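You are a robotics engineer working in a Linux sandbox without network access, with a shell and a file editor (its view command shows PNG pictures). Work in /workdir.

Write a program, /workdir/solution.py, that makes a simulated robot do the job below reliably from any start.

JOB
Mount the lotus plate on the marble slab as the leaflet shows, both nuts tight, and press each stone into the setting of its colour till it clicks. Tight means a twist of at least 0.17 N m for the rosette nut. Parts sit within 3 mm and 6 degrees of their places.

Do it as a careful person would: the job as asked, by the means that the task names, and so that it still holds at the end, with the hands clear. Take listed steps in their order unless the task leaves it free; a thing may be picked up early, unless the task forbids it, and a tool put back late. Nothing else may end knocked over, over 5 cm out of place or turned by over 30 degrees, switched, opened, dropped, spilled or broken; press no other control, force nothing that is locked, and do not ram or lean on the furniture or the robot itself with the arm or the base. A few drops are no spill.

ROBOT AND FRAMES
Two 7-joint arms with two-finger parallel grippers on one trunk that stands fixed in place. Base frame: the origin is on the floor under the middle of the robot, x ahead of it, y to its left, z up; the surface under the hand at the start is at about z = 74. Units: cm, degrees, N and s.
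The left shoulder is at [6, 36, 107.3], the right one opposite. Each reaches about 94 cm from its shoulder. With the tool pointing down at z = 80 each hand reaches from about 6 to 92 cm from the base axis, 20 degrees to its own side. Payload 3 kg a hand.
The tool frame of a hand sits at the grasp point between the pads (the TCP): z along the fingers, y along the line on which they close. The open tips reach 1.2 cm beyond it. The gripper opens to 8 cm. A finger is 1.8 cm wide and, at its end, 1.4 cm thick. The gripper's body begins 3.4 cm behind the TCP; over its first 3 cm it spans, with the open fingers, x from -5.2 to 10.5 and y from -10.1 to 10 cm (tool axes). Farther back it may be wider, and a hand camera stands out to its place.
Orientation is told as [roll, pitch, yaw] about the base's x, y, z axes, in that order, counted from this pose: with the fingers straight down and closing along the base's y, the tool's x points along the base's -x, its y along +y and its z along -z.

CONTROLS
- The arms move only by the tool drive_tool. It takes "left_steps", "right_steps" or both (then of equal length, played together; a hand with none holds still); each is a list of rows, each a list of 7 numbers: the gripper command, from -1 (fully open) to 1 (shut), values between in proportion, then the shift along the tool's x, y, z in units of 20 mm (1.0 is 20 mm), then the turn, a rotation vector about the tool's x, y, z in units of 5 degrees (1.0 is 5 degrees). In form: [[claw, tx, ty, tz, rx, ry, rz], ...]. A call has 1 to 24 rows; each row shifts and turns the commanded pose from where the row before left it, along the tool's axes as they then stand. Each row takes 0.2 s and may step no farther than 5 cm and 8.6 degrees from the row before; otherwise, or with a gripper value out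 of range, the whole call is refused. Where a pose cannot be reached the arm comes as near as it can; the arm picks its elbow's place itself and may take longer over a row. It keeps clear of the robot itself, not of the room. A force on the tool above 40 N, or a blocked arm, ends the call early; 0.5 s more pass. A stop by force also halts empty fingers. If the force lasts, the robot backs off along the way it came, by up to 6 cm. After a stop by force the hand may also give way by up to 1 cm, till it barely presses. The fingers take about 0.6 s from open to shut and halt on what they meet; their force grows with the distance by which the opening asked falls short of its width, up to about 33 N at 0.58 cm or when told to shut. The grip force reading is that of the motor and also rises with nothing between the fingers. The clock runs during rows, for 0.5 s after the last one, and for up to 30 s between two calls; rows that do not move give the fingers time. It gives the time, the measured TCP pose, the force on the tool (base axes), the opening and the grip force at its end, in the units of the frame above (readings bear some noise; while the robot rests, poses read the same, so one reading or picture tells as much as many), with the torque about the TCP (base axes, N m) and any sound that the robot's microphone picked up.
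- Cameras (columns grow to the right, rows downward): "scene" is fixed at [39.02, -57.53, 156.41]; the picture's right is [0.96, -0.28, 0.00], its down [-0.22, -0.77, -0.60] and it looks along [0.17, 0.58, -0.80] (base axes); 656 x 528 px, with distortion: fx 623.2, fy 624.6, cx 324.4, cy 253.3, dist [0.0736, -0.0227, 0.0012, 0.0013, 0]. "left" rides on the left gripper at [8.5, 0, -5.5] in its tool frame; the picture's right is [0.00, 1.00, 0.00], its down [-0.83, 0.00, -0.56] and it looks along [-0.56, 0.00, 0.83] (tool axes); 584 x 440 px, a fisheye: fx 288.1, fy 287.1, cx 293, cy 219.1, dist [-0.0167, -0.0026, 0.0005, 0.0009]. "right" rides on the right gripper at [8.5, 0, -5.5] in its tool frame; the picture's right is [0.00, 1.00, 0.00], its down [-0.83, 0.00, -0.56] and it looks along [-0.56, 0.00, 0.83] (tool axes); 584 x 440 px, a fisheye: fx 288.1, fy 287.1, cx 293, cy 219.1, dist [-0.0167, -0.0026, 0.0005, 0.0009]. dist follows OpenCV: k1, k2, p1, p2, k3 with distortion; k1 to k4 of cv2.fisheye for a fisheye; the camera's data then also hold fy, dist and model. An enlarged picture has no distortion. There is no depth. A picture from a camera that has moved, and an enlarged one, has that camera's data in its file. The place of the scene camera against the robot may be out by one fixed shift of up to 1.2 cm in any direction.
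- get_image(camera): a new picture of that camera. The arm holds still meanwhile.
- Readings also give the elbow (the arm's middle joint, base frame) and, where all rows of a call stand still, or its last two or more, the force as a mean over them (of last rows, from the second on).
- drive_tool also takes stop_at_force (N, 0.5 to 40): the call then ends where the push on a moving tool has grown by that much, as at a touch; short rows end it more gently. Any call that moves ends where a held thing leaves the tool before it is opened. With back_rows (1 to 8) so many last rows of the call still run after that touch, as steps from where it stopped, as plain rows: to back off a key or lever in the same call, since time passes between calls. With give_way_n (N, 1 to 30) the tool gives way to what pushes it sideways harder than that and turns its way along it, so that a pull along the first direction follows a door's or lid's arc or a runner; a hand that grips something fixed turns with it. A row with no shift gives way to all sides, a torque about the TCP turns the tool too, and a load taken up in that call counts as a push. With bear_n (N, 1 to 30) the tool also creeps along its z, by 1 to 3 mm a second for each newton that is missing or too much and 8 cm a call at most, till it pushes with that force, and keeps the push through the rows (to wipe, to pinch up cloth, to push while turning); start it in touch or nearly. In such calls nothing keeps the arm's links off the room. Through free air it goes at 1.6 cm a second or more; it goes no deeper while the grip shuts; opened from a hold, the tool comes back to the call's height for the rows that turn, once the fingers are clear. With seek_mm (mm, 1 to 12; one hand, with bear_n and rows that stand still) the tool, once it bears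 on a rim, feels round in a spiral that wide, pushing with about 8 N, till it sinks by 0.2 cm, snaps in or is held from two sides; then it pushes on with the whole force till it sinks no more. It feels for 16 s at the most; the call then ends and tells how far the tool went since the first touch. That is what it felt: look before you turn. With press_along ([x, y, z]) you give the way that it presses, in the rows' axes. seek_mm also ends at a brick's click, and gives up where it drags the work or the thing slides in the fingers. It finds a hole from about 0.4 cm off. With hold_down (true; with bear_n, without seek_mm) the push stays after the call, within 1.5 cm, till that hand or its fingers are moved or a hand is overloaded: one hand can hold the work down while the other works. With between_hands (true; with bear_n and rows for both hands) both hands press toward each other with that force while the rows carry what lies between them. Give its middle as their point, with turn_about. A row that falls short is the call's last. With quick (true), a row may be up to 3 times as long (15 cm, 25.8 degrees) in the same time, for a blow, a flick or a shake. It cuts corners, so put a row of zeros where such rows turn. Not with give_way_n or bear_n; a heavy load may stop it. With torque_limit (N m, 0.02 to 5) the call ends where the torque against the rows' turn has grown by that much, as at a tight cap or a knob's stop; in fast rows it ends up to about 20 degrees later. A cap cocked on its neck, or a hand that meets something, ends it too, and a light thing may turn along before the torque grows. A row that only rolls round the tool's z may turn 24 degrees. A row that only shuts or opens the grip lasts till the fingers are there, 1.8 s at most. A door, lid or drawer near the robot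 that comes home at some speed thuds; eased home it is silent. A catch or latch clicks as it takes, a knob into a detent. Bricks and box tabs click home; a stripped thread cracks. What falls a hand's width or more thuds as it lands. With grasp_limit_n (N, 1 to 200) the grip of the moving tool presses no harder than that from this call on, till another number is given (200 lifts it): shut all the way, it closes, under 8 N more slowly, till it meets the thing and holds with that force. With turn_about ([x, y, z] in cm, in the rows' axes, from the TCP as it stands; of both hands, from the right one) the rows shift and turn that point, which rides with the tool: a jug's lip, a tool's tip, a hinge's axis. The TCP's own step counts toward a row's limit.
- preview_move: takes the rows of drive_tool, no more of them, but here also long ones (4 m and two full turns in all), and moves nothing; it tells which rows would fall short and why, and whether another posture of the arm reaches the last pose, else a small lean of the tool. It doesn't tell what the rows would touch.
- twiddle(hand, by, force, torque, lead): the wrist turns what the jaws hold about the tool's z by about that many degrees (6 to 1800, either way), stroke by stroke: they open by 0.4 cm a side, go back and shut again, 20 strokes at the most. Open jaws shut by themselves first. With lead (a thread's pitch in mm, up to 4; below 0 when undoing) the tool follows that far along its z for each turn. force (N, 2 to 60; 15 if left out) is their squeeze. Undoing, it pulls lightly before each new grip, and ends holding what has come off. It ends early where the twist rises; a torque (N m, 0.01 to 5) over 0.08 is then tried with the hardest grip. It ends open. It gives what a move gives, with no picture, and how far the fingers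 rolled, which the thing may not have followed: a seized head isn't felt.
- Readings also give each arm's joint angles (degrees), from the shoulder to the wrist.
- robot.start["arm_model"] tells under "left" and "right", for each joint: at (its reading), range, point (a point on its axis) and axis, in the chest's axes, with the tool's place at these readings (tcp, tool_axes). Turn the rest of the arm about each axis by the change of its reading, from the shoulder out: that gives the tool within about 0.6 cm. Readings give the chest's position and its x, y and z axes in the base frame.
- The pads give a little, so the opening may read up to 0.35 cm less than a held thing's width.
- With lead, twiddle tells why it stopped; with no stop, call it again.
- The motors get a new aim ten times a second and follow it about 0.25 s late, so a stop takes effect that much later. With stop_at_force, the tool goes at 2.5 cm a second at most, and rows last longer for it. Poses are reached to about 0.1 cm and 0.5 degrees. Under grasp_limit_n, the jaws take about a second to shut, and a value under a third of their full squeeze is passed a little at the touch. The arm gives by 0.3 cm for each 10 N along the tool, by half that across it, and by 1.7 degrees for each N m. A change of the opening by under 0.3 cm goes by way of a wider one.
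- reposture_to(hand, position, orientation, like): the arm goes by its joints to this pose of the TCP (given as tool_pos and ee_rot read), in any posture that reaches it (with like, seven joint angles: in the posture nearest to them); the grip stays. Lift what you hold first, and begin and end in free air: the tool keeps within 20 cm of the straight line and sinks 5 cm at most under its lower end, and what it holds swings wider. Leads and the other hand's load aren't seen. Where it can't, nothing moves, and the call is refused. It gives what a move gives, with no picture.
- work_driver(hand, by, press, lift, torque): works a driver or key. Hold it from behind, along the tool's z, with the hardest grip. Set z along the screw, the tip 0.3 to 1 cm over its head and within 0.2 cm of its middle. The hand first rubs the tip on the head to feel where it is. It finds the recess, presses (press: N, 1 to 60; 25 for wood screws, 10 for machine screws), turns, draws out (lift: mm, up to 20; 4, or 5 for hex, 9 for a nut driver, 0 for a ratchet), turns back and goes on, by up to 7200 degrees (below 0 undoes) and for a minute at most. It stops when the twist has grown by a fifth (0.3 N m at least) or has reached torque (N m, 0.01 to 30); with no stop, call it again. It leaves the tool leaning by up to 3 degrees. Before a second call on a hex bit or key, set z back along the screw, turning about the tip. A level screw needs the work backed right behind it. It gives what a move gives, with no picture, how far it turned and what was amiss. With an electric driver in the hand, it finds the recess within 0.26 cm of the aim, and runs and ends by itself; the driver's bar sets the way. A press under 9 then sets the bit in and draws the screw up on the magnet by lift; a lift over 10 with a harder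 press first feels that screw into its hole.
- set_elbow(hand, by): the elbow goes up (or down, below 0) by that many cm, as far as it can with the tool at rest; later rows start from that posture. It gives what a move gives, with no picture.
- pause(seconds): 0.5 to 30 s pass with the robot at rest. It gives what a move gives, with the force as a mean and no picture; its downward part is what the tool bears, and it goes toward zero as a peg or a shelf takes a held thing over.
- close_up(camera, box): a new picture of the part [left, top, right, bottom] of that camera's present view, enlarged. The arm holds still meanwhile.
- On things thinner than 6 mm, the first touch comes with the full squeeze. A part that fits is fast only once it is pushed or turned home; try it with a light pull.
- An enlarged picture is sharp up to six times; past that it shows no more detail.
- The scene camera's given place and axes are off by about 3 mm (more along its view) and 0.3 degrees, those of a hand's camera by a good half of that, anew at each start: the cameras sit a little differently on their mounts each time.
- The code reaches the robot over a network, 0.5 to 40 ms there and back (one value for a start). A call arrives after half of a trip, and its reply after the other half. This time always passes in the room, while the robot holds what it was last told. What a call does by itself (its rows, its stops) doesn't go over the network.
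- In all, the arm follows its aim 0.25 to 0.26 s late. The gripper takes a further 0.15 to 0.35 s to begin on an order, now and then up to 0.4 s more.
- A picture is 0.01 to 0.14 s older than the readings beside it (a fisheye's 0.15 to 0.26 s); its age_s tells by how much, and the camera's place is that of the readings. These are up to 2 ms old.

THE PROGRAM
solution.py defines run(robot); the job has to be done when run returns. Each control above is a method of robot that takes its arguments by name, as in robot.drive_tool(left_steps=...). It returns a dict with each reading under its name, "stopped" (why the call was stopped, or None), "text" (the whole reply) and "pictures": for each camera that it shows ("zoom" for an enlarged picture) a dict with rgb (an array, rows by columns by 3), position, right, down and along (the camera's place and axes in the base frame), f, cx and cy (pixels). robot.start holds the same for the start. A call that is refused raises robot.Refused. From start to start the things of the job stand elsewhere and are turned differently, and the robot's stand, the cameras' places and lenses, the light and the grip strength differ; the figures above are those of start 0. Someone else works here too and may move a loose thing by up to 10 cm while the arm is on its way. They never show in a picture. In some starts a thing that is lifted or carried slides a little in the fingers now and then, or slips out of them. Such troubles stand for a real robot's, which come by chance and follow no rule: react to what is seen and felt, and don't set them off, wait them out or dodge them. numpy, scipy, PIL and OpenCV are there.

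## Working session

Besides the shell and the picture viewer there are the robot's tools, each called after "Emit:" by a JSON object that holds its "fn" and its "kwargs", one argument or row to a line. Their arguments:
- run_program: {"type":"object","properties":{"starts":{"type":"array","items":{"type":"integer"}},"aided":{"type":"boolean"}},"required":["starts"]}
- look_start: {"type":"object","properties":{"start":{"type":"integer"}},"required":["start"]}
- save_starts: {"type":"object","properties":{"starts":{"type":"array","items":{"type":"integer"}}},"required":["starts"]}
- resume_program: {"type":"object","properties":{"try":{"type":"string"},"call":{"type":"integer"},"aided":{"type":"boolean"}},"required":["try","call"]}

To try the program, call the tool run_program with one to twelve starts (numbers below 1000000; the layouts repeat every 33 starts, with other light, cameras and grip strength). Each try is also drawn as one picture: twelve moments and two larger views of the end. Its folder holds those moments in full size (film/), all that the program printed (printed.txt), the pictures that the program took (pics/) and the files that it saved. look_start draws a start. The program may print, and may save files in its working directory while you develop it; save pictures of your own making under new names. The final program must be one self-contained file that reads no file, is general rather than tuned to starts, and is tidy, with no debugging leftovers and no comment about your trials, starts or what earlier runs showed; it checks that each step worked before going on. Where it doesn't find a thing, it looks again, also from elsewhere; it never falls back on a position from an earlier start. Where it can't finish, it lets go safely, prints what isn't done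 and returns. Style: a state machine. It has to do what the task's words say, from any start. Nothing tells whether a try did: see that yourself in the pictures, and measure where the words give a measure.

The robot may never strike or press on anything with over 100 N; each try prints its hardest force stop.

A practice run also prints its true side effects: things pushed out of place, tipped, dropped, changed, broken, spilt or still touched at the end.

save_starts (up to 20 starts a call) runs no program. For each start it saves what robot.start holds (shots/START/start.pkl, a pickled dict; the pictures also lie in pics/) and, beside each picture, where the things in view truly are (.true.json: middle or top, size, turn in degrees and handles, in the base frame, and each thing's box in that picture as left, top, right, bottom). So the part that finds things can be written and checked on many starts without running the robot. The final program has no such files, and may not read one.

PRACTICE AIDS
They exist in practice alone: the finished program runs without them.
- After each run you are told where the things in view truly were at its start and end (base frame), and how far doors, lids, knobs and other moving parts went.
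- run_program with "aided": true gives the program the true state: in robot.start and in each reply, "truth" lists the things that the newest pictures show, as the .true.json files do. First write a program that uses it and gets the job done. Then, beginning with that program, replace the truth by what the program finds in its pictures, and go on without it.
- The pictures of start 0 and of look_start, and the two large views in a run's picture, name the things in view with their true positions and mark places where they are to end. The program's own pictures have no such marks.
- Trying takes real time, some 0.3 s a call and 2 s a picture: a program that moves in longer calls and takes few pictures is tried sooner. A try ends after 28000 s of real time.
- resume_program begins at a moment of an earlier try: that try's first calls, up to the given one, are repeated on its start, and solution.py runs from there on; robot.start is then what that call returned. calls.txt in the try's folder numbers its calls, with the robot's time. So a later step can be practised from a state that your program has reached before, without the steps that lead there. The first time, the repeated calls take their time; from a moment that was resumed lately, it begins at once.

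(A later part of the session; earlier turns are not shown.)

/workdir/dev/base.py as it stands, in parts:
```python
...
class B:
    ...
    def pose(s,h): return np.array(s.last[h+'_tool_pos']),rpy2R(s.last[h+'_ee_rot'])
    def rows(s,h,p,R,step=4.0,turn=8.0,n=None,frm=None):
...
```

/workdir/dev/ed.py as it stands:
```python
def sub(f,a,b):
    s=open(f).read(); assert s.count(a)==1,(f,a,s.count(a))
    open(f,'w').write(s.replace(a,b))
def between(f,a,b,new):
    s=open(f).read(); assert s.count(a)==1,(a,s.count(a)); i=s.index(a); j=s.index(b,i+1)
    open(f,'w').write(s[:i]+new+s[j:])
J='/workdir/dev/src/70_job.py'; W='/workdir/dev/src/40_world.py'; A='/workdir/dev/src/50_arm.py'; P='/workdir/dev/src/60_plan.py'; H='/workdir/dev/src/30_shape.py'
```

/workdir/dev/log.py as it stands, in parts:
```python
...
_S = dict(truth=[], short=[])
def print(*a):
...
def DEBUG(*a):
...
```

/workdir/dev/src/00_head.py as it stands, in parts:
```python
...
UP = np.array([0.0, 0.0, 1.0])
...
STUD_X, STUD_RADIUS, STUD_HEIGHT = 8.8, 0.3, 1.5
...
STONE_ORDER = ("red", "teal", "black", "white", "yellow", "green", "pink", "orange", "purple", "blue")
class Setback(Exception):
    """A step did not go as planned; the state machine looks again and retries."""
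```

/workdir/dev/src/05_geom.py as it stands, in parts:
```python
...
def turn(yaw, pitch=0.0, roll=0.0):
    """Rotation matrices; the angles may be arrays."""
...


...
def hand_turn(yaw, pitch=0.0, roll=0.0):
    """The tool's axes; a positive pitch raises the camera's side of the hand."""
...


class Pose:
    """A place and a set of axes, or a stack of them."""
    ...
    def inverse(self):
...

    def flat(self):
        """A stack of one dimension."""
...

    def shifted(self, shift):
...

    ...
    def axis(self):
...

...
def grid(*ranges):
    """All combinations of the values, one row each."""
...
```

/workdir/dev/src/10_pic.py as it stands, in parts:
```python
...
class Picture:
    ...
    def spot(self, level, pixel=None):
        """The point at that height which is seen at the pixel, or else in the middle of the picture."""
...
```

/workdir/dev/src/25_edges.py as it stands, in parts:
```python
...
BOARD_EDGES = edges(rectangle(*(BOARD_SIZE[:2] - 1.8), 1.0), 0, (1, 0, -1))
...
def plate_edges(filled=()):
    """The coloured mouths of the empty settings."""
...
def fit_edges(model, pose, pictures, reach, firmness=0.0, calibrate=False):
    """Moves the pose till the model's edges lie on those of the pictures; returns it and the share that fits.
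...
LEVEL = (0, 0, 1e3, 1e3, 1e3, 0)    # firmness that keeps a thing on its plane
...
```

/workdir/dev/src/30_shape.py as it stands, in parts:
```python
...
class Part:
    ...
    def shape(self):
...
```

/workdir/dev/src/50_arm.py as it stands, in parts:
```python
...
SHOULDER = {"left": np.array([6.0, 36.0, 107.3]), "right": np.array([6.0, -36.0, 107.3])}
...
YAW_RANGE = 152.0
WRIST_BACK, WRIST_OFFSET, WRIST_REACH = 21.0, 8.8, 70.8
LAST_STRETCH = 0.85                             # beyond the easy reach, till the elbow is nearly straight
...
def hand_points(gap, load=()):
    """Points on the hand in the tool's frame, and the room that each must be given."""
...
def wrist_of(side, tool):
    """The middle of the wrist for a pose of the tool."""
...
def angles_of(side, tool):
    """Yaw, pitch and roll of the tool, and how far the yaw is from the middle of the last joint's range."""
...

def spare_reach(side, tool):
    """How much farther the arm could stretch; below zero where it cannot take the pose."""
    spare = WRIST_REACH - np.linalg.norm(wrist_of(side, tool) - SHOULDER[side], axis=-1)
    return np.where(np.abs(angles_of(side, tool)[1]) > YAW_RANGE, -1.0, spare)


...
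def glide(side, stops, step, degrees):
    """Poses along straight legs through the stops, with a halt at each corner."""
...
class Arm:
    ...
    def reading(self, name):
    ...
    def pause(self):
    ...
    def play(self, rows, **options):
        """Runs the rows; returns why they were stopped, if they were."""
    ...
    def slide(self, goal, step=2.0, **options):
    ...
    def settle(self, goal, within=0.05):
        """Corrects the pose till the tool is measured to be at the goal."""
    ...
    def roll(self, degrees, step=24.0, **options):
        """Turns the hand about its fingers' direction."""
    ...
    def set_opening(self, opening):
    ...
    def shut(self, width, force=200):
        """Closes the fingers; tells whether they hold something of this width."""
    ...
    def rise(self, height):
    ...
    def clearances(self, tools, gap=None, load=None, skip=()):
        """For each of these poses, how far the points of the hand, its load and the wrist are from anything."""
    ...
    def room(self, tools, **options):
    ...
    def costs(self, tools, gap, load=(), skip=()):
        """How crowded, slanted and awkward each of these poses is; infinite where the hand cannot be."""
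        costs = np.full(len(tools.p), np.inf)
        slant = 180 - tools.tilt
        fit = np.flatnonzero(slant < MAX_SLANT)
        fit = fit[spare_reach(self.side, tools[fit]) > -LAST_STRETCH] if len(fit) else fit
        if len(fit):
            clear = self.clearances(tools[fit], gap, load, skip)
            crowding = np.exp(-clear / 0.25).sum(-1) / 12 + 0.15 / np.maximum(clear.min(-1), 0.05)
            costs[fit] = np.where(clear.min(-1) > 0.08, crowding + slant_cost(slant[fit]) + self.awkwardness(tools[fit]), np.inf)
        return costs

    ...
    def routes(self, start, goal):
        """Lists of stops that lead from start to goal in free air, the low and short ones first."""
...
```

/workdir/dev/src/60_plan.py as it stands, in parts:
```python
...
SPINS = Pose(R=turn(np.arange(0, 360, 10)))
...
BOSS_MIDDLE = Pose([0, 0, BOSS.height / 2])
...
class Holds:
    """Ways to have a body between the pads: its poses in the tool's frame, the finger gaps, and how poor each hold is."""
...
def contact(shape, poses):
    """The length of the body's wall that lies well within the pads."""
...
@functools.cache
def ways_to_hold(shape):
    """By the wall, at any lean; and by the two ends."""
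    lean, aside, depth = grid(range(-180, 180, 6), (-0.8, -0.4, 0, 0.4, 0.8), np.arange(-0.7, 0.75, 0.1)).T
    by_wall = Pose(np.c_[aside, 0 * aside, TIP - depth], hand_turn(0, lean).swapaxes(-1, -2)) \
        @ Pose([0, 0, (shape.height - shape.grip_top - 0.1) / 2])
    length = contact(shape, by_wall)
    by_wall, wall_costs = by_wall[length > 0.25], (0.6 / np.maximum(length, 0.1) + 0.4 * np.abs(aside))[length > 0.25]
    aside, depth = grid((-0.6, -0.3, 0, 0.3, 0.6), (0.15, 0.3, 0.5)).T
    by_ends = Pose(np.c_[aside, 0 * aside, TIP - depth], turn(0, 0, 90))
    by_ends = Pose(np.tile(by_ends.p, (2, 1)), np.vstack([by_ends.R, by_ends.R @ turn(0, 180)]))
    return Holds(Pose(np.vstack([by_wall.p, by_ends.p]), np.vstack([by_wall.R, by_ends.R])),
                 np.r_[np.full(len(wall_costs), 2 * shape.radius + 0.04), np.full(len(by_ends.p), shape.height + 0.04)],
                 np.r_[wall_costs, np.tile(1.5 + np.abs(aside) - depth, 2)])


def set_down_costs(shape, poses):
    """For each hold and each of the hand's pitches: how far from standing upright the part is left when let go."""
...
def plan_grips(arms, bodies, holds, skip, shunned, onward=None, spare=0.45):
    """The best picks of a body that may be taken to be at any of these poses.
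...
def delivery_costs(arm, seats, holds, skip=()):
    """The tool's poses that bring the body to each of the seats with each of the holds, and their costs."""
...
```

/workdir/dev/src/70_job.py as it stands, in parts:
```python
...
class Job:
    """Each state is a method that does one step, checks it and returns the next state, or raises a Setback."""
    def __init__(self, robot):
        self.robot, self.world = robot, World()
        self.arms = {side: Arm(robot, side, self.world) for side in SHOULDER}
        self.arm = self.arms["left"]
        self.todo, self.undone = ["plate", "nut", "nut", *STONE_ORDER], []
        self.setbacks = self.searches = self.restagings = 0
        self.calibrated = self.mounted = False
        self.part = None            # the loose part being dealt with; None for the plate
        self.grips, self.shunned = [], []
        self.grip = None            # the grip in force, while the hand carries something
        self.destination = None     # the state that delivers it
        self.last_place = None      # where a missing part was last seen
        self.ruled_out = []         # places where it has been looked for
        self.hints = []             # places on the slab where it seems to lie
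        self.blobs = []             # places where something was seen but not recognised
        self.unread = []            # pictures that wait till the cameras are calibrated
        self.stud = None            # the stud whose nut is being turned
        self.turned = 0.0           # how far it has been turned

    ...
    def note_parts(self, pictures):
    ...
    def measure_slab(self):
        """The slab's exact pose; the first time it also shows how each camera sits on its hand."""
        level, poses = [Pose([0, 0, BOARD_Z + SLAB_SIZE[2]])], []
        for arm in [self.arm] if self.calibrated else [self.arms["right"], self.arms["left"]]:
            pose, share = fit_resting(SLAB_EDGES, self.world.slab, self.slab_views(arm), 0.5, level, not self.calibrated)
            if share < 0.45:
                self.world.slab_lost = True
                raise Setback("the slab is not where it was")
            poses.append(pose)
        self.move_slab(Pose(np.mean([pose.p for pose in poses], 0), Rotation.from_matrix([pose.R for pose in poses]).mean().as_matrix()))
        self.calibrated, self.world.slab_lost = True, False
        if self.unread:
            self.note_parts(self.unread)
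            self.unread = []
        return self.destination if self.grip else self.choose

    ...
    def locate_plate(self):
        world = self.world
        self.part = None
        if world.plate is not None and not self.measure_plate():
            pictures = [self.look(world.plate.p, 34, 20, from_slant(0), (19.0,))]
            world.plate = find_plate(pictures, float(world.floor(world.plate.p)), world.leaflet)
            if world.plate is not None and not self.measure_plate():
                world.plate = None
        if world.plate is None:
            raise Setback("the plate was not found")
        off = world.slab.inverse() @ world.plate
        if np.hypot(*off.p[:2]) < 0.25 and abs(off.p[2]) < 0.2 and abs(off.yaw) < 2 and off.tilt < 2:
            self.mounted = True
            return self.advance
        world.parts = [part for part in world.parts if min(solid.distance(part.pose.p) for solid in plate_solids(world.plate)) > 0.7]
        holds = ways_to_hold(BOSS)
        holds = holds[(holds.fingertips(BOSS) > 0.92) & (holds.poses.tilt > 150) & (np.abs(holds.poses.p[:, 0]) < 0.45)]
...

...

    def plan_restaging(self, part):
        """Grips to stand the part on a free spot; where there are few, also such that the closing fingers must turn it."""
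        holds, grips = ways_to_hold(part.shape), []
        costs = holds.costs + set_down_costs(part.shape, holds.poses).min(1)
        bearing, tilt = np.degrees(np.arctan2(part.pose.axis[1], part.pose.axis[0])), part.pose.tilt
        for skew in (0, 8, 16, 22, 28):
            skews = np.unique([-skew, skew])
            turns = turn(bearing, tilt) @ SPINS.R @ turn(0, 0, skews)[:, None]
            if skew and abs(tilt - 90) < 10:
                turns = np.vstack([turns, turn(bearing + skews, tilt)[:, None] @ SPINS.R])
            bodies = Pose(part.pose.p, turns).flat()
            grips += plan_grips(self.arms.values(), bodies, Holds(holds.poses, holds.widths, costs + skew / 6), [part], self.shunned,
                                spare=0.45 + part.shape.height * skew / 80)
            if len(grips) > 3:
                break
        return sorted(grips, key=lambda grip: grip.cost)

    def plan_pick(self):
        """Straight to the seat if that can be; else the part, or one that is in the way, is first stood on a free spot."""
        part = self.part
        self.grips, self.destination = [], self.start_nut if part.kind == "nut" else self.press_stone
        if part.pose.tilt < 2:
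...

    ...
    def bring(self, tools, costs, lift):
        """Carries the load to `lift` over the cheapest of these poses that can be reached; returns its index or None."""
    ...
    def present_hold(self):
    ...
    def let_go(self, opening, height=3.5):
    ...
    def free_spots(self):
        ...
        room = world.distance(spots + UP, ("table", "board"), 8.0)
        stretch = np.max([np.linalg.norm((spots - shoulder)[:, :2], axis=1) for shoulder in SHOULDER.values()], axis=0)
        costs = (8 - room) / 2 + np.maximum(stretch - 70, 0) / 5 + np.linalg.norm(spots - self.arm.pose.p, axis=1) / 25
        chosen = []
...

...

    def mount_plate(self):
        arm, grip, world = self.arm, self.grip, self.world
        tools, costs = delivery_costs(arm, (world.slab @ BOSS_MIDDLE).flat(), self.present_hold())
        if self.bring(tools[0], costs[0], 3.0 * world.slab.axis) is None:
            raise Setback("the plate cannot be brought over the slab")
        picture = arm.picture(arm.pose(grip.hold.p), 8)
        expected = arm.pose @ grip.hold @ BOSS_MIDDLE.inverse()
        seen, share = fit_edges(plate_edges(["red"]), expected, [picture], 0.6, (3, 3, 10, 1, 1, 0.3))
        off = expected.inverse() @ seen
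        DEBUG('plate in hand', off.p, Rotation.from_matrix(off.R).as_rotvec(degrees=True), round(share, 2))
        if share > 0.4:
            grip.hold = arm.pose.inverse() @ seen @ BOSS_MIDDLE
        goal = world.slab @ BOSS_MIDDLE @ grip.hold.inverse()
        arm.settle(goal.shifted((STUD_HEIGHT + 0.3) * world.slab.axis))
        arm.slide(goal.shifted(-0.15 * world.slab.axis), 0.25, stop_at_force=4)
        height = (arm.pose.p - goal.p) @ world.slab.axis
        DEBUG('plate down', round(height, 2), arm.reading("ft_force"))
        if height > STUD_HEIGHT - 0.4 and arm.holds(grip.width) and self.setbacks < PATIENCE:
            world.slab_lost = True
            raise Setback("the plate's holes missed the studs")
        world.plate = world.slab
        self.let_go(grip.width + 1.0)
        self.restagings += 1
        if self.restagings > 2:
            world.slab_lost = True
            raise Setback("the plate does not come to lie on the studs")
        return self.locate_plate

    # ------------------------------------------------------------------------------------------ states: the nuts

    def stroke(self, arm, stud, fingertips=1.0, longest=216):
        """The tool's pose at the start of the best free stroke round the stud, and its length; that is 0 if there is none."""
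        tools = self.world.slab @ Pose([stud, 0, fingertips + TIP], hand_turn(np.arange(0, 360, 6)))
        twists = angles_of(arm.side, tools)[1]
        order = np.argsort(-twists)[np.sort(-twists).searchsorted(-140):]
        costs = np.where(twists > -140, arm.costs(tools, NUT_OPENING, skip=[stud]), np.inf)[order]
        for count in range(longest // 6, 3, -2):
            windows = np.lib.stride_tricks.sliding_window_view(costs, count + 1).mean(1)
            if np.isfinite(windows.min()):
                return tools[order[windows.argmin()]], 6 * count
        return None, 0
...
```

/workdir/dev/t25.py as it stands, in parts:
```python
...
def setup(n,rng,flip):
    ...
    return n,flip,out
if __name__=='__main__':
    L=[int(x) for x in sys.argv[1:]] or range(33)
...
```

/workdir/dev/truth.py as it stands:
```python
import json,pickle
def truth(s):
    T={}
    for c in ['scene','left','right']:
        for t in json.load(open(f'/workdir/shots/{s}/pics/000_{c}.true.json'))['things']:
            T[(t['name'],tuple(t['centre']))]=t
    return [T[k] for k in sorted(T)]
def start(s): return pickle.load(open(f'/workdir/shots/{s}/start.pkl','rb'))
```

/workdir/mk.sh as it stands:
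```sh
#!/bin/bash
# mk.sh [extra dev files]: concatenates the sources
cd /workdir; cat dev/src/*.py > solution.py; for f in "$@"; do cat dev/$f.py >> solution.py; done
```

```bash
cd /workdir; cat dev/src/25_edges.py dev/src/10_pic.py
```

```text
# ---------------------------------------------------------------------------------------------- exact poses from edges

FLAT, BRINK, UPRIGHT = range(3)     # a border of colours; the top of a wall; the flank of a round post


def edges(outline, height, contrast, kind=FLAT):
    """Rows of point, outward normal, the change of colour going outward, and the kind of edge."""
    points, normals = outline
    ones = np.ones((len(points), 1))
    return np.hstack([points, height * ones, normals, 0 * ones, ones * unit(np.array(contrast, float)), kind * ones])


BOARD_EDGES = edges(rectangle(*(BOARD_SIZE[:2] - 1.8), 1.0), 0, (1, 0, -1))
SLAB_EDGES = np.vstack([
    edges(rectangle(*(SLAB_SIZE[:2] - 0.08), 0.8), -0.19, (-1, -1, -1), BRINK),
    edges(rectangle(*LABEL_SIZE, 0.25), 0, (-1, -0.3, 1.3)) + np.r_[0, LABEL_Y, np.zeros(8)],
    *[edges(circle((x, 0), STUD_RADIUS, 24), z, (1, 1, 1), UPRIGHT) for x in (-STUD_X, STUD_X) for z in (0.5, 0.7, 0.9, 1.1)]])
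ABSORBS = dict(red=(0, 1, 1), teal=(1, 0, 0), black=(1, 1, 1), yellow=(0, 0, 1), green=(2, 0, 1),
               pink=(0, 1, 0), orange=(0, 1, 2), purple=(0, 1, 0), blue=(1, 1, 0))


def plate_edges(filled=()):
    """The coloured mouths of the empty settings."""
    return np.vstack([edges(circle(SETTINGS[name], 1.345 if name == "red" else 0.85, 32), 1.46 if name == "red" else 0.69, lacks)
                      for name, lacks in ABSORBS.items() if name not in filled])


def fit_edges(model, pose, pictures, reach, firmness=0.0, calibrate=False):
    """Moves the pose till the model's edges lie on those of the pictures; returns it and the share that fits.

    Edges are sought up to `reach` from where they are expected. `firmness` holds each of the six freedoms
    to the pose given. With `calibrate` the mount of the pictures' camera is found as well.
    """
    points, normals, contrast, kind = model[:, :3], model[:, 3:6], model[:, 6:9], model[:, 9]
    tangents = np.where(kind[:, None] == UPRIGHT, UP, np.cross(normals, UP))
    offsets = np.linspace(-1, 1, 41)
    step = np.r_[np.zeros(6), pictures[0].mount if calibrate else []]
    firmness = np.r_[np.broadcast_to(firmness, 6), [8, 8, 3, 8, 8, 8] if calibrate else []]

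    def cameras(step):
        return [picture.told.nudged(step[6:] if calibrate else picture.mount) for picture in pictures]

    def misses(step):
        placed = pose.nudged(step[:6])(points)
        return np.concatenate([((picture.pixels(placed[used], camera) - marks) * across).sum(-1)
                               for picture, camera, (used, marks, across) in zip(pictures, cameras(step), found)])

    for span in np.geomspace(reach, 0.1, 4):
        now, found = pose.nudged(step[:6]), []
        for picture, camera in zip(pictures, cameras(step)):
            pixels = picture.pixels(now(points[:, None] + span * offsets[:, None] * normals[:, None]), camera)
            slope = (np.gradient(picture.sample(picture.balanced(0.9), pixels), axis=1) * contrast[:, None]).sum(-1)
            peak = slope.argmax(1)
            sight = now.local(camera.p) - points
            facing = (normals * unit(sight * [1, 1, 0])).sum(-1)
            flank = (np.abs(facing) < 0.13) & (angle_between(sight, UP) > 15)
            used = picture.shows(pixels).all(1) & np.choose(kind.astype(int), [True, facing < 0, flank])
            weights = np.maximum(slope - 0.7 * slope.max(1, keepdims=True), 1e-9) * (np.abs(np.arange(41) - peak[:, None]) < 9)
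            marks = (pixels * weights[..., None]).sum(1) / weights.sum(1, keepdims=True)
            along = picture.pixels(now(points + 0.01 * tangents), camera) - pixels[:, 20]
            found.append((used, marks[used], unit(along[used, ::-1] * [1, -1])))
        if sum(used.sum() for used, _, _ in found) < 15:
            return pose, 0.0
        scale = 0.3 + 3 * span

        def residuals(step):
            miss = misses(step)
            return np.r_[np.sign(miss) * scale * np.sqrt(np.log1p((miss / scale) ** 2)), firmness * step, 1e-3 * step]

        step = least_squares(residuals, step, x_scale=np.tile([0.1, 0.1, 0.1, 1, 1, 1], len(step) // 6), max_nfev=40).x
    if calibrate:
        pictures[0].mount[:] = step[6:]
    return pose.nudged(step[:6]), np.mean(np.abs(misses(step)) < 0.8)


LEVEL = (0, 0, 1e3, 1e3, 1e3, 0)    # firmness that keeps a thing on its plane


def fit_resting(model, pose, pictures, reach, planes, calibrate=False):
    """Like fit_edges, but a thing found to lie on one of the planes is then measured as lying exactly on it."""
    pose, share = fit_edges(model, pose, pictures, reach, (0, 0, 1, 0.3, 0.3, 0), calibrate)
    for plane in planes:
        local = plane.inverse() @ pose
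        if abs(local.p[2]) < 0.25 and angle_between(local.axis, UP) < 1.2:
            return fit_edges(model, plane @ Pose(local.p * [1, 1, 0], turn(local.yaw)), pictures, 0.2, LEVEL, calibrate)
    return pose, share


# ---------------------------------------------------------------------------------------------- pictures

def camera_pose(data):
    return Pose(data["position"], np.column_stack([data["right"], data["down"], data["along"]]))


class Picture:
    """An enlarged picture. All of a camera's pictures share its `mount` (error of place) and `grey` (the board's colour)."""

    def __init__(self, data, mount, grey, fingers=()):
        self.rgb = np.asarray(data["rgb"])
        self.told = camera_pose(data)
        self.focal = np.array([data["f"], data.get("fy", data["f"])])
        self.centre = np.array([data["cx"], data["cy"]])
        self.mount, self.grey, self.fingers = mount, grey, fingers

    @property
    def camera(self):
        return self.told.nudged(self.mount)

    def pixels(self, points, camera=None):
        q = (camera or self.camera).local(points)
        return self.centre + self.focal * q[..., :2] / np.maximum(q[..., 2:], 0.1)

    def shows(self, pixels, border=2):
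        return ((pixels > border) & (pixels < np.array(self.rgb.shape[1::-1]) - 1 - border)).all(-1)

    def sample(self, image, pixels):
        pixels = pixels.astype(np.float32)
        return cv2.remap(image, pixels[..., 0], pixels[..., 1], cv2.INTER_LINEAR, borderMode=cv2.BORDER_REPLICATE)

    def spot(self, level, pixel=None):
        """The point at that height which is seen at the pixel, or else in the middle of the picture."""
        pixel = np.array(self.rgb.shape[1::-1]) / 2 if pixel is None else pixel
        ray = self.camera.R @ np.r_[(pixel - self.centre) / self.focal, 1]
        return self.camera.p + ray * (level - self.camera.p[2]) / ray[2]

    def scale(self, point):
        """Pixels to the cm at that point."""
        return self.focal[0] / max(self.camera.local(point)[2], 1.0)

    def around(self, point, radius):
        """The piece of the picture that shows a ball about the point."""
        low, high = np.maximum(self.pixels(point) + np.array([[-radius], [radius]]) * self.scale(point), 0).astype(int)
        piece = copy.copy(self)
        piece.rgb, piece.centre = self.rgb[low[1]:high[1], low[0]:high[0]], self.centre - low
        return piece

    def covered(self, hulls):
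        """The pixels that show any of these convex hulls of points."""
        mask, camera = np.zeros(self.rgb.shape[:2], np.uint8), self.camera
        for points in hulls:
            if camera.local(points)[:, 2].min() > 0.5:
                cv2.fillConvexPoly(mask, cv2.convexHull(np.round(self.pixels(points, camera)).astype(np.int32)), 1)
        return mask > 0

    def balanced(self, blur):
        """The picture, smoothed, in units of the board's colour."""
        return cv2.GaussianBlur(np.float32(self.rgb / self.grey), (0, 0), blur)
```

```bash
cd /workdir; grep -h "^    slab \[" runs/034_start281/log.txt runs/034_start289/log.txt | cut -c1-60; grep -l "plate is not where\|slab is not where\|plate was not found" runs/*/log.txt; ./mk.sh; cd dev; cat > t30.py <<'E'
from t25 import *
n,kind=25,'pink'
job=setup(n,np.random.default_rng(n),1); W=job.world; p=[p for p in W.parts if p.kind==kind][0]; p.pose=S.Pose([89.42,-5.7,74.77],p.pose.R); W.board=S.Pose([72.1,-5,75.2])
later=S.STONE_ORDER[S.STONE_ORDER.index(kind):]; W.parts=[q for q in W.parts if q.kind in later]; W.nuts=list(S.STUDS); W.filled=[k for k in S.STONE_ORDER if k not in later]
arm=job.arms['right']; print(p.pose.axis)
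rng=np.random.default_rng(0)
for bare in (0,1):
  if bare: W.plate=None; W.nuts=[]; W.filled=[]
  for yaw in (159,170,180,190,200,-20,0,20):
    N=30000; pitch=rng.uniform(15,55,N)*(1 if yaw>90 else -1); roll=rng.uniform(-25,25,N); a=rng.uniform(-.9,.9,N); d=rng.uniform(-.5,.7,N)
    tools=S.Pose(p.pose.p,S.hand_turn(yaw,pitch,roll))@S.Pose(-np.c_[a,0*a,S.TIP-d])
    ok=np.flatnonzero(S.spare_reach('right',tools)>-0.85); gap=2.6; pts=S.hand_points(gap)[0]
    ok=ok[tools[ok](pts[[0,3,16,19,60,63,76,79]])[...,2].min(1)>74.0][:6000]
    c=arm.clearances(tools[ok],gap,(),[p]); m=c.min(1)
    for lo in (-.5,-.2,0.1):
        s=np.where(d[ok]>lo,m,-9); i=s.argmax(); k=ok[i]; j=c[i].argmin()
        print(bare,yaw,lo,'clear',m[i].round(2),'pitch/roll',pitch[k].round(),roll[k].round(),'a,d',a[k].round(2),d[k].round(2),pts[j] if j<len(pts) else f'wrist{j-len(pts)}',S.spare_reach('right',tools[k]).round(2))
E
python3 t30.py
```

```text
    slab [60.92 -0.58 77.4 ] -80.39 0.0 [array([-0.11,  0.15
    slab [60.95 -0.58 77.4 ] -80.49 0.0 [array([-0.11,  0.15
    slab [71.08 -4.91 77.4 ] -89.99 0.0 [array([ 0.15,  0.15
    slab [71.06 -4.9  77.4 ] -89.96 0.0 [array([ 0.15,  0.15
runs/034_start281/log.txt
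[ 0.93 -0.36  0.  ]
0 159 -0.5 clear -0.11 pitch/roll 32.0 -19.0 a,d -0.88 -0.5 [-2.1 10.3 -3.4] -0.55
0 159 -0.2 clear -0.24 pitch/roll 37.0 -17.0 a,d -0.81 -0.17 [-3.1 10.3 -6. ] -0.56
0 159 0.1 clear -2.11 pitch/roll 41.0 -13.0 a,d -0.72 0.16 wrist2 -0.75
0 170 -0.5 clear 0.37 pitch/roll 36.0 -9.0 a,d -0.74 -0.38 [-0.9  3.   0. ] -0.72
0 170 -0.2 clear 0.28 pitch/roll 36.0 -13.0 a,d -0.85 -0.11 [-2.1 10.3 -3.4] -0.74
0 170 0.1 clear 0.05 pitch/roll 37.0 -11.0 a,d -0.55 0.14 [-0.9   2.7   1.22] -0.84
0 180 -0.5 clear 0.77 pitch/roll 34.0 -9.0 a,d -0.85 -0.48 [-0.9   2.7   1.22] -0.79
0 180 -0.2 clear 0.56 pitch/roll 36.0 -9.0 a,d -0.89 -0.19 [-0.9   2.7   1.22] -0.77
0 180 0.1 clear 0.24 pitch/roll 39.0 -8.0 a,d -0.82 0.19 wrist2 -0.82
0 190 -0.5 clear 0.49 pitch/roll 37.0 -8.0 a,d -0.86 -0.17 [-0.9  -2.7   1.22] -0.69
0 190 -0.2 clear 0.49 pitch/roll 37.0 -8.0 a,d -0.86 -0.17 [-0.9  -2.7   1.22] -0.69
0 190 0.1 clear 0.4 pitch/roll 40.0 -5.0 a,d -0.89 0.13 [-0.9 -2.8  0.6] -0.75
0 200 -0.5 clear 0.21 pitch/roll 37.0 -0.0 a,d -0.87 -0.21 [-0.9 -2.8  0.6] -0.76
0 200 -0.2 clear 0.19 pitch/roll 38.0 -2.0 a,d -0.89 -0.08 [-0.9 -2.8  0.6] -0.81
0 200 0.1 clear 0.12 pitch/roll 41.0 2.0 a,d -0.88 0.15 [-0.9 -2.8  0.6] -0.64
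0 -20 -0.5 clear -0.89 pitch/roll -37.0 24.0 a,d 0.79 -0.46 [ 9.4 -2.3 -4.7] 0.14
0 -20 -0.2 clear -0.92 pitch/roll -37.0 18.0 a,d 0.86 0.04 [ 9.4  2.3 -4.7] -0.58
0 -20 0.1 clear -1.55 pitch/roll -40.0 14.0 a,d 0.76 0.16 wrist2 -0.77
0 0 -0.5 clear -0.88 pitch/roll -38.0 20.0 a,d 0.89 -0.18 [ 9.4 -2.3 -4.7] -0.44
0 0 -0.2 clear -0.88 pitch/roll -38.0 20.0 a,d 0.89 -0.18 [ 9.4 -2.3 -4.7] -0.44
0 0 0.1 clear -0.95 pitch/roll -37.0 16.0 a,d 0.85 0.11 [ 9.4  2.3 -4.7] -0.76
0 20 -0.5 clear -0.8 pitch/roll -36.0 13.0 a,d 0.19 -0.32 [ 9.4  2.3 -4.7] -0.74
0 20 -0.2 clear -0.85 pitch/roll -34.0 7.0 a,d 0.0 -0.09 [ 9.4  2.3 -4.7] -0.83
0 20 0.1 clear -0.91 pitch/roll -38.0 -10.0 a,d 0.51 0.11 [ 9.4  2.3 -4.7] -0.84
1 159 -0.5 clear -0.1 pitch/roll 38.0 -11.0 a,d -0.74 -0.47 [-0.9  2.8  0.6] -0.7
1 159 -0.2 clear -0.21 pitch/roll 35.0 -17.0 a,d -0.88 -0.17 [-2.1 10.3 -3.4] -0.68
1 159 0.1 clear -0.6 pitch/roll 41.0 -12.0 a,d -0.8 0.12 [-3.1 10.3 -6. ] -0.79
1 170 -0.5 clear 0.4 pitch/roll 41.0 -8.0 a,d -0.88 -0.3 [-0.9  3.   0. ] -0.52
1 170 -0.2 clear 0.35 pitch/roll 39.0 -7.0 a,d -0.82 -0.2 [-0.9  3.   0. ] -0.79
1 170 0.1 clear 0.16 pitch/roll 39.0 -11.0 a,d -0.74 0.14 [-5.2  1.6 -4.2] -0.72
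1 180 -0.5 clear 0.74 pitch/roll 37.0 -6.0 a,d -0.83 -0.33 [-0.9  -2.05  0.6 ] -0.74
1 180 -0.2 clear 0.67 pitch/roll 38.0 -6.0 a,d -0.87 -0.2 [-0.9   2.7   1.22] -0.65
1 180 0.1 clear 0.18 pitch/roll 40.0 -8.0 a,d -0.73 0.17 [-5.2  1.6 -4.2] -0.68
1 190 -0.5 clear 0.46 pitch/roll 35.0 -11.0 a,d -0.88 -0.43 [-0.9  -2.7   1.22] -0.84
1 190 -0.2 clear 0.43 pitch/roll 39.0 -8.0 a,d -0.85 -0.15 [-0.9 -2.8  0.6] -0.52
1 190 0.1 clear 0.26 pitch/roll 40.0 -3.0 a,d -0.79 0.24 [-5.2  1.6 -4.2] -0.78
1 200 -0.5 clear 0.21 pitch/roll 39.0 5.0 a,d -0.89 -0.47 [-0.9 -2.8  0.6] -0.4
1 200 -0.2 clear 0.13 pitch/roll 38.0 9.0 a,d -0.89 -0.16 [-0.9 -2.8  0.6] -0.83
1 200 0.1 clear 0.12 pitch/roll 41.0 -6.0 a,d -0.83 0.12 [-0.9 -2.8  0.6] -0.64
1 -20 -0.5 clear -0.86 pitch/roll -37.0 24.0 a,d 0.79 -0.35 [ 9.4 -2.3 -4.7] 0.01
1 -20 -0.2 clear -0.97 pitch/roll -38.0 16.0 a,d 0.81 -0.07 [ 7.3 -2.3 -6. ] -0.58
1 -20 0.1 clear -1.24 pitch/roll -39.0 17.0 a,d 0.9 0.2 [ 9.4 -2.3 -4.7] -0.68
1 0 -0.5 clear -0.84 pitch/roll -37.0 21.0 a,d 0.76 -0.24 [ 9.4 -2.3 -4.7] -0.39
1 0 -0.2 clear -0.85 pitch/roll -36.0 19.0 a,d 0.81 -0.1 [11.  -2.3 -7. ] -0.6
1 0 0.1 clear -1.01 pitch/roll -38.0 3.0 a,d 0.12 0.23 [ 7.3  2.3 -6. ] -0.78
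1 20 -0.5 clear -0.83 pitch/roll -37.0 12.0 a,d 0.65 -0.29 [ 9.4  2.3 -4.7] -0.81
1 20 -0.2 clear -0.88 pitch/roll -35.0 11.0 a,d 0.17 -0.17 [ 9.4  2.3 -4.7] -0.81
1 20 0.1 clear -0.94 pitch/roll -41.0 -1.0 a,d 0.86 0.18 [ 7.3  2.3 -6. ] -0.66
```

```bash
cd /workdir/dev; python3 - <<'E'
from ed import *
sub(A,"""        fit = fit[spare_reach(self.side, tools[fit]) > -LAST_STRETCH] if len(fit) else fit
""","""        fit = fit[stretch(self.side, tools[fit]) < WRIST_REACH + LAST_STRETCH]
        fit = fit[spare_reach(self.side, tools[fit]) > -LAST_STRETCH] if len(fit) else fit
""")
sub(A,'''def spare_reach(side, tool):
    """How much farther the arm could stretch; below zero where it cannot take the pose."""
    spare = WRIST_REACH - np.linalg.norm(wrist_of(side, tool) - SHOULDER[side], axis=-1)
    return np.where(np.abs(angles_of(side, tool)[1]) > YAW_RANGE, -1.0, spare)
''','''def stretch(side, tool):
    return np.linalg.norm(wrist_of(side, tool) - SHOULDER[side], axis=-1)


def spare_reach(side, tool):
    """How much farther the arm could easily stretch; below zero also where the last joint cannot take the pose."""
    return np.where(np.abs(angles_of(side, tool)[1]) > YAW_RANGE, -1.0, WRIST_REACH - stretch(side, tool))
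''')
sub(J,"""        stretch = np.max([np.linalg.norm((spots - shoulder)[:, :2], axis=1) for shoulder in SHOULDER.values()], axis=0)
        costs = (8 - room) / 2 + np.maximum(stretch - 70, 0) / 5""","""        reach = np.max([np.linalg.norm((spots - shoulder)[:, :2], axis=1) for shoulder in SHOULDER.values()], axis=0)
        costs = (8 - room) / 2 + np.maximum(reach - 70, 0) / 5""")
sub(P,'''def ways_to_hold(shape):
    """By the wall, at any lean; and by the two ends."""
    lean, aside, depth = grid(range(-180, 180, 6), (-0.8, -0.4, 0, 0.4, 0.8), np.arange(-0.7, 0.75, 0.1)).T
''','''def ways_to_hold(shape, between=(0, 0, 0)):
    """By the wall, at any lean, and by the two ends; `between` shifts the lean and the place by a share of their steps."""
    lean, aside, depth = ((grid(range(-30, 30), range(-2, 3), range(-7, 8)) + between) * [6, 0.4, 0.1]).T
''')
between(J,"    def plan_restaging(self, part):","    def plan_pick(self):",'''    def plan_restaging(self, part):
        """Grips to stand the part on a free spot.

        Where there are few, skew ones are added, in which the closing fingers turn it, and then such between the usual steps.
        """
        bearing, tilt = np.degrees(np.arctan2(part.pose.axis[1], part.pose.axis[0])), part.pose.tilt
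        finer = np.random.default_rng(self.setbacks).uniform([4, 0, -0.5, -0.5, -0.5], [28, 10, 0.5, 0.5, 0.5], (25, 5))
        grips = []
        for skew, spin, *between in np.vstack([np.outer([0, 8, 16, 22, 28], [1, 0, 0, 0, 0]), finer]):
            holds, skews, spins = ways_to_hold(part.shape, tuple(between)), np.unique([-skew, skew]), turn(spin) @ SPINS.R
            holds = Holds(holds.poses, holds.widths, holds.costs + set_down_costs(part.shape, holds.poses).min(1) + skew / 6)
            turns = turn(bearing, tilt) @ spins @ turn(0, 0, skews)[:, None]
            if skew and abs(tilt - 90) < 10:
                turns = np.vstack([turns, turn(bearing + skews, tilt)[:, None] @ spins])
            grips += plan_grips(self.arms.values(), Pose(part.pose.p, turns).flat(), holds, [part], self.shunned,
                                spare=0.45 + part.shape.height * skew / 80)
            if len(grips) > 3:
                break
        return sorted(grips, key=lambda grip: grip.cost)

''')
E
cd ..; ./mk.sh; cd dev; cat > t31.py <<'E'
from t25 import *
def one(a):
    bx,px,sb=a; n,kind=25,'pink'
    job=setup(n,np.random.default_rng(n),1); W=job.world; p=[p for p in W.parts if p.kind==kind][0]; p.pose=S.Pose([px,-5.7,74.77],p.pose.R); W.board=S.Pose([bx,-5,75.2])
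    later=S.STONE_ORDER[S.STONE_ORDER.index(kind):]; W.parts=[q for q in W.parts if q.kind in later]; W.nuts=list(S.STUDS); W.filled=[k for k in S.STONE_ORDER if k not in later]
    job.setbacks=sb; t=time.process_time(); G=job.plan_restaging(p); out=f'{a} {time.process_time()-t:.0f}s n={len(G)}'
    for g in G[:3]: out+=f'\n   c{g.cost:.1f} {S.angles_of("right",g.tool)[0].round()} {g.hold.p} o{g.opening:.2f} clear {g.arm.room(g.tool.flat(),gap=g.opening,skip=[p])} contact {S.contact(p.shape,g.hold.flat())} {S.spare_reach("right",g.tool):.2f}'
    return out
if __name__=='__main__':
    with mp.get_context('fork').Pool(2) as pool:
        for r in pool.imap(one,[(72,89.4,0),(72.1,89.35,0),(72.2,89.35,1),(72,89.45,2)]): print(r,flush=True)
E
time python3 t31.py
```

```text
(72, 89.4, 0) 54s n=4
   c21.3 [174.  37.  -4.] [-0.33  0.    1.33] o2.95 clear [0.08] contact [0.26] -0.82
   c21.5 [180.  37.  -8.] [-0.25  0.    1.38] o3.12 clear [0.09] contact [0.28] -0.40
   c21.9 [183.  38.  -3.] [-0.43  0.    1.19] o3.11 clear [0.08] contact [0.38] -0.77
(72.1, 89.35, 0) 80s n=4
   c20.5 [178.  38.  -6.] [-0.55  0.    1.13] o3.04 clear [0.21] contact [0.32] -0.77
   c20.9 [183.  37.  -3.] [-0.43  0.    1.19] o3.11 clear [0.19] contact [0.38] -0.83
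   c21.5 [180.  37.  -8.] [-0.65  0.    1.08] o3.12 clear [0.19] contact [0.28] -0.81
(72.2, 89.35, 1) 103s n=2
   c20.8 [174.  37.  -9.] [-0.54  0.    1.15] o3.01 clear [0.12] contact [0.3] -0.77
   c20.9 [177.  38.  -3.] [-0.38  0.    1.29] o2.99 clear [0.14] contact [0.28] -0.79
(72, 89.45, 2) 79s n=4
   c20.7 [182.  37.  -6.] [-0.42  0.    1.16] o3.13 clear [0.19] contact [0.43] -0.78
   c20.9 [184.  37.  -5.] [-0.44  0.    1.13] o3.16 clear [0.22] contact [0.45] -0.84
   c20.9 [182.  37.  -7.] [-0.3   0.    1.35] o3.15 clear [0.21] contact [0.28] -0.46
real	2m42.880s
user	5m15.722s
sys	0m0.634s
```

```bash
cd /workdir/dev; python3 - <<'E'
from ed import *
sub(J,"""        finer = np.random.default_rng(self.setbacks).uniform([4, 0, -0.5, -0.5, -0.5], [28, 10, 0.5, 0.5, 0.5], (25, 5))
""","""        far = min(np.linalg.norm(part.pose.p - shoulder) for shoulder in SHOULDER.values()) > 88
        finer = np.random.default_rng(self.setbacks).uniform([4, 0, -0.5, -0.5, -0.5], [28, 10, 0.5, 0.5, 0.5], (25 if far else 2, 5))
""")
sub(J,"""        if self.unread:
            self.note_parts(self.unread)
""","""        if self.unread:
            self.world.board = fit_edges(BOARD_EDGES, self.world.board, self.unread, 0.4, LEVEL)[0]
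            self.note_parts(self.unread)
""")
between(J,"    def mount_plate(self):","    # ------------------------------------------------------------------------------------------ states: the nuts",'''    def mount_plate(self):
        """Measures the plate in the hand and lowers it; where it lands on the studs' tips, it is tried a little to each side."""
        arm, grip, world = self.arm, self.grip, self.world
        up = world.slab.axis
        tools, costs = delivery_costs(arm, (world.slab @ BOSS_MIDDLE).flat(), self.present_hold())
        if self.bring(tools[0], costs[0], 3.0 * up) is None:
            return self.put_plate_back
        picture = arm.picture(arm.pose(grip.hold.p), 8)
        expected = arm.pose @ grip.hold @ BOSS_MIDDLE.inverse()
        seen, share = fit_edges(plate_edges(["red"]), expected, [picture], 0.6, (3, 3, 10, 1, 1, 0.3))
        off = expected.inverse() @ seen
        DEBUG('plate in hand', off.p, Rotation.from_matrix(off.R).as_rotvec(degrees=True), round(share, 2))
        if share > 0.4:
            grip.hold = arm.pose.inverse() @ seen @ BOSS_MIDDLE
        elif not self.setbacks:
            return self.put_plate_back
        for x, y in ((0, 0), (0, 0.15), (0, -0.15), (0.15, 0), (-0.15, 0)):
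            goal = world.slab @ Pose([x, y, 0]) @ BOSS_MIDDLE @ grip.hold.inverse()
            arm.settle(goal.shifted((STUD_HEIGHT + 0.3) * up))
            arm.slide(goal.shifted(-0.15 * up), 0.25, stop_at_force=4)
            DEBUG('plate down', round((arm.pose.p - goal.p) @ up, 2), arm.reading("ft_force"))
            if not arm.holds(grip.width):
                raise Setback("the plate slipped out")
            if (arm.pose.p - goal.p) @ up < 0.7:
                world.plate = world.slab
                self.let_go(grip.width + 1.0)
                self.restagings += 1
                if self.restagings > 2:
                    world.slab_lost = True
                    raise Setback("the plate does not come to lie on the studs")
                return self.locate_plate
        return self.put_plate_back

    def put_plate_back(self):
        """Lays the plate where it was taken from, so that the slab can be measured with a free view and the grip made anew."""
        arm, grip, world = self.arm, self.grip, self.world
        tool = self.plate_home @ BOSS_MIDDLE @ grip.hold.inverse()
        arm.rise(2.0)
        if self.bring(tool.flat(), np.zeros(1), 3.0 * UP) is None:
            raise Setback("the plate cannot be brought back")
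        arm.slide(tool.shifted(-0.2 * UP), 0.4, stop_at_force=4)
        world.plate, world.slab_lost = self.plate_home, True
        self.let_go(grip.width + 1.0)
        self.shunned.append(grip.tool)
        raise Setback("the plate did not go onto the studs")

''')
sub(J,"""            world.plate = None
        else:
            arm.load = grip.hold(part.shape.hull)""","""            self.plate_home, world.plate = world.plate, None
        else:
            arm.load = grip.hold(part.shape.hull)""")
sub(J,"""        self.last_place = None      # where""","""        self.plate_home = None      # where the plate was taken from
        self.last_place = None      # where""")
E
cat exp_drop.py | head -40; grep -n "def recover" -A22 src/70_job.py
```

```text
import pickle
_rng = np.random.default_rng(); _dropped = []; _mh = Job.measure_hold; _fp = find_on_slab
def _measure_hold(self):
    import sys
    if sys._getframe(1).f_code.co_name != 'set_down' and len(self.todo) not in _dropped and _rng.random() < 0.7:
        _dropped.append(len(self.todo)); arm = self.arm; w = self.world
        if _rng.random() < 0.65:
            a = _rng.uniform(0, 6.28); xy = w.plate([*(6.5 * _rng.random() ** 0.5 * np.array([np.cos(a), np.sin(a)])), 0])
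            goal = arm.pose.shifted((xy - arm.pose(self.grip.hold.p)) * [1, 1, 0])
            if arm.room(goal.flat())[0] < 0.3: goal = goal.shifted(1.2 * UP)
            arm.go(goal)
        arm.set_opening(self.grip.width + 0.6); arm.pause(); arm.shut(0)
        raise Setback('DROP ' + self.part.kind)
    if sys._getframe(1).f_code.co_name != 'set_down': _dropped.append(len(self.todo))
    return _mh(self)
Job.measure_hold = _measure_hold
def find_on_slab(kind, pictures, world):
    r = _fp(kind, pictures, world); P = lambda p: (p.p, p.R)
    T = [t for t in _S['truth'] if kind in t['name']]
    DEBUG('truth', [(world.plate.local(t['centre']).round(2).tolist(), t.get('tilt')) for t in T])
    pickle.dump(dict(kind=kind, truth=T, pics=[dict(vars(p), rgb=cv2.imencode('.png', p.rgb)[1], told=P(p.told)) for p in pictures], filled=world.filled, nuts=world.nuts,
        poses=[P(getattr(world, n)) for n in ('board', 'leaflet', 'slab', 'plate')]), open(f"onplate_{_S['n']:03d}.pkl", 'wb'))
    return r
_search = Job.search
def search(self):
    if self.searches > 1 and self.last_place is None: self.searches = 4
    return _search(self)
Job.search = search
697:    def recover(self):
698-        """Gets the hand clear after a setback and decides where to take the work up again."""
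699-        arm, world = self.arm, self.world
700-        if self.grip and not arm.holds(self.grip.width):
701-            self.last_place, self.grip, arm.load = arm.pose.p, None, ()
702-            if self.part is None:
703-                world.plate = None
704-        if not self.grip and arm.opening == 0:
705-            arm.set_opening(arm.gap + RELEASE)
706-        if arm.room(arm.pose.flat())[0] < 1.5:
707-            arm.rise(3.0)
708-        if self.setbacks > PATIENCE:
709-            return self.give_up
710-        if world.leaflet is None or world.slab is None or (world.plate is None and not self.grip):
711-            return self.survey
712-        if world.slab_lost or not self.calibrated:
713-            return self.survey if self.setbacks % 2 == 0 and not self.grip else self.find_slab_again
714-        if self.grip:
715-            return self.set_down if self.part and self.setbacks % 2 == 0 else self.destination
716-        return self.choose
717-
718-    def find_slab_again(self):
719-        pictures = [self.look(self.world.slab.p, 38, 23, from_slant(0), (14.0,))]
```

```bash
cd /workdir; cat > dev/exp_plate.py <<'E'

_rng = np.random.default_rng(); _n = [0]; _mp = Job.mount_plate; _init = Job.__init__
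def __init__(self, robot):
    _init(self, robot)
    self.full = any(t['name'] == 'pink stone' and abs(t['centre'][0] - 89.4) < 0.1 for t in robot.start['truth'])
    if not self.full: self.todo = ['plate']
Job.__init__ = __init__
def mount_plate(self):
    _n[0] += 1; arm = self.arm; w = self.world
    DEBUG('board', w.board.p)
    if self.full: return _mp(self)
    if _n[0] == 1: return self.put_plate_back
    if _n[0] == 2:
        tools, costs = delivery_costs(arm, (w.slab @ BOSS_MIDDLE).flat(), self.present_hold())
        path = glide(arm.side, [arm.pose] + next(arm.routes(arm.pose, tools[0][0].shifted(3 * UP))), 3.0, 8.0)
        arm.play(arm.rows(path[:int(len(path.p) * _rng.uniform(0.35, 1))]))
        DEBUG('drop at', arm.pose.p)
        arm.set_opening(self.grip.width + 0.6); arm.pause(); arm.shut(0); self.setbacks = 0
        raise Setback('DROP plate')
    return _mp(self)
Job.mount_plate = mount_plate
_me = Job.measure_plate
def measure_plate(self):
    r = _me(self); p = self.world.plate
    DEBUG('measured', r, p.p, round(p.yaw), round(p.tilt), [(t['centre'], t['yaw'], t['tilt']) for t in _S['truth'] if 'lotus' in t['name']])
    return r
Job.measure_plate = measure_plate
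def _verdict(job): pass
E
./mk.sh log exp_plate; sed -n 86,125p dev/src/20_find.py
```

```text
def find_slab(pictures, leaflet):
    """The slab, by its pale top and the label on it."""
    view = TopView(pictures, BOARD_Z + SLAB_SIZE[2], 0.25)
    pale = np.clip((view.rgb.min(-1) - 1.0) / 0.4, 0, 1) * (view.x < leaflet.p[0])
    outline = bands(rectangle(*SLAB_SIZE[:2]), (-4.0, 0.3), (-0.6, 0.7), (0.6, -0.7))
    pose, score = view.match([(pale, *outline)], range(0, 180, 3))
    label = bands(rectangle(*LABEL_SIZE), (-0.3, 1))[0] + [0, LABEL_Y]

    def brass_on_label(slab):
        return np.mean(warmth(view.rgb)[tuple(((slab(np.c_[label, 0 * label[:, 0]])[:, :2] - view.corner) / view.step).round().astype(int).T)])

    return max((pose, pose @ Pose(R=turn(180))), key=brass_on_label) if score > 0.4 else None


def find_plate(pictures, level, leaflet):
    """The plate, by its pale outline and the ring of colours on it."""
    view = TopView(pictures, level + SETTING_FLOOR)
    red, green, blue = np.moveaxis(np.log(view.rgb + 0.12), -1, 0)
    hue = np.stack([red - green, blue - green]) * (leaflet.local(np.dstack([view.x, view.y, view.x]))[..., 0] < 0)
    hue /= np.linalg.norm(hue, axis=0) + 0.2
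    names = [name for name in SETTINGS if name not in ("black", "white")]
    spots = np.vstack([circle(SETTINGS[name], 0.4, 6)[0] for name in names])
    hues = np.repeat([unit(np.array(COLOURS[name][0][1:3], float)) for name in names], 6, axis=0) / len(spots)
    pale = np.clip(green / 0.4, 0, 1)
    layers = [(hue[0], spots, hues[:, 0]), (hue[1], spots, hues[:, 1]),
              (pale, *bands(circle((0, 0), DISC_RADIUS, 40), (-0.6, 0.15), (0.7, -0.15))),
              (pale, *bands(rectangle(2 * EAR_END, 2 * EAR_HALF_WIDTH), (-0.5, 0.2), (0.5, -0.2)))]
    pose, score = view.match(layers, range(0, 360, 5))
    return pose.shifted(-SETTING_FLOOR * UP) if score > 0.33 else None


def board_colour(pictures, board):
    """The colour of the board's bare top in one camera's pictures."""
    points = board(grid(np.linspace(-14, 14, 29), np.linspace(-30, 30, 61), [0]))[:, None]
    colours = np.vstack([picture.sample(picture.rgb, picture.pixels(points))[picture.shows(picture.pixels(points))]
                         for picture in pictures]).astype(float)
    brightness = colours.mean(1)
    typical = np.percentile(brightness, 35)
    return np.median(colours[(brightness > 0.8 * typical) & (brightness < 1.25 * typical)], axis=0)
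```

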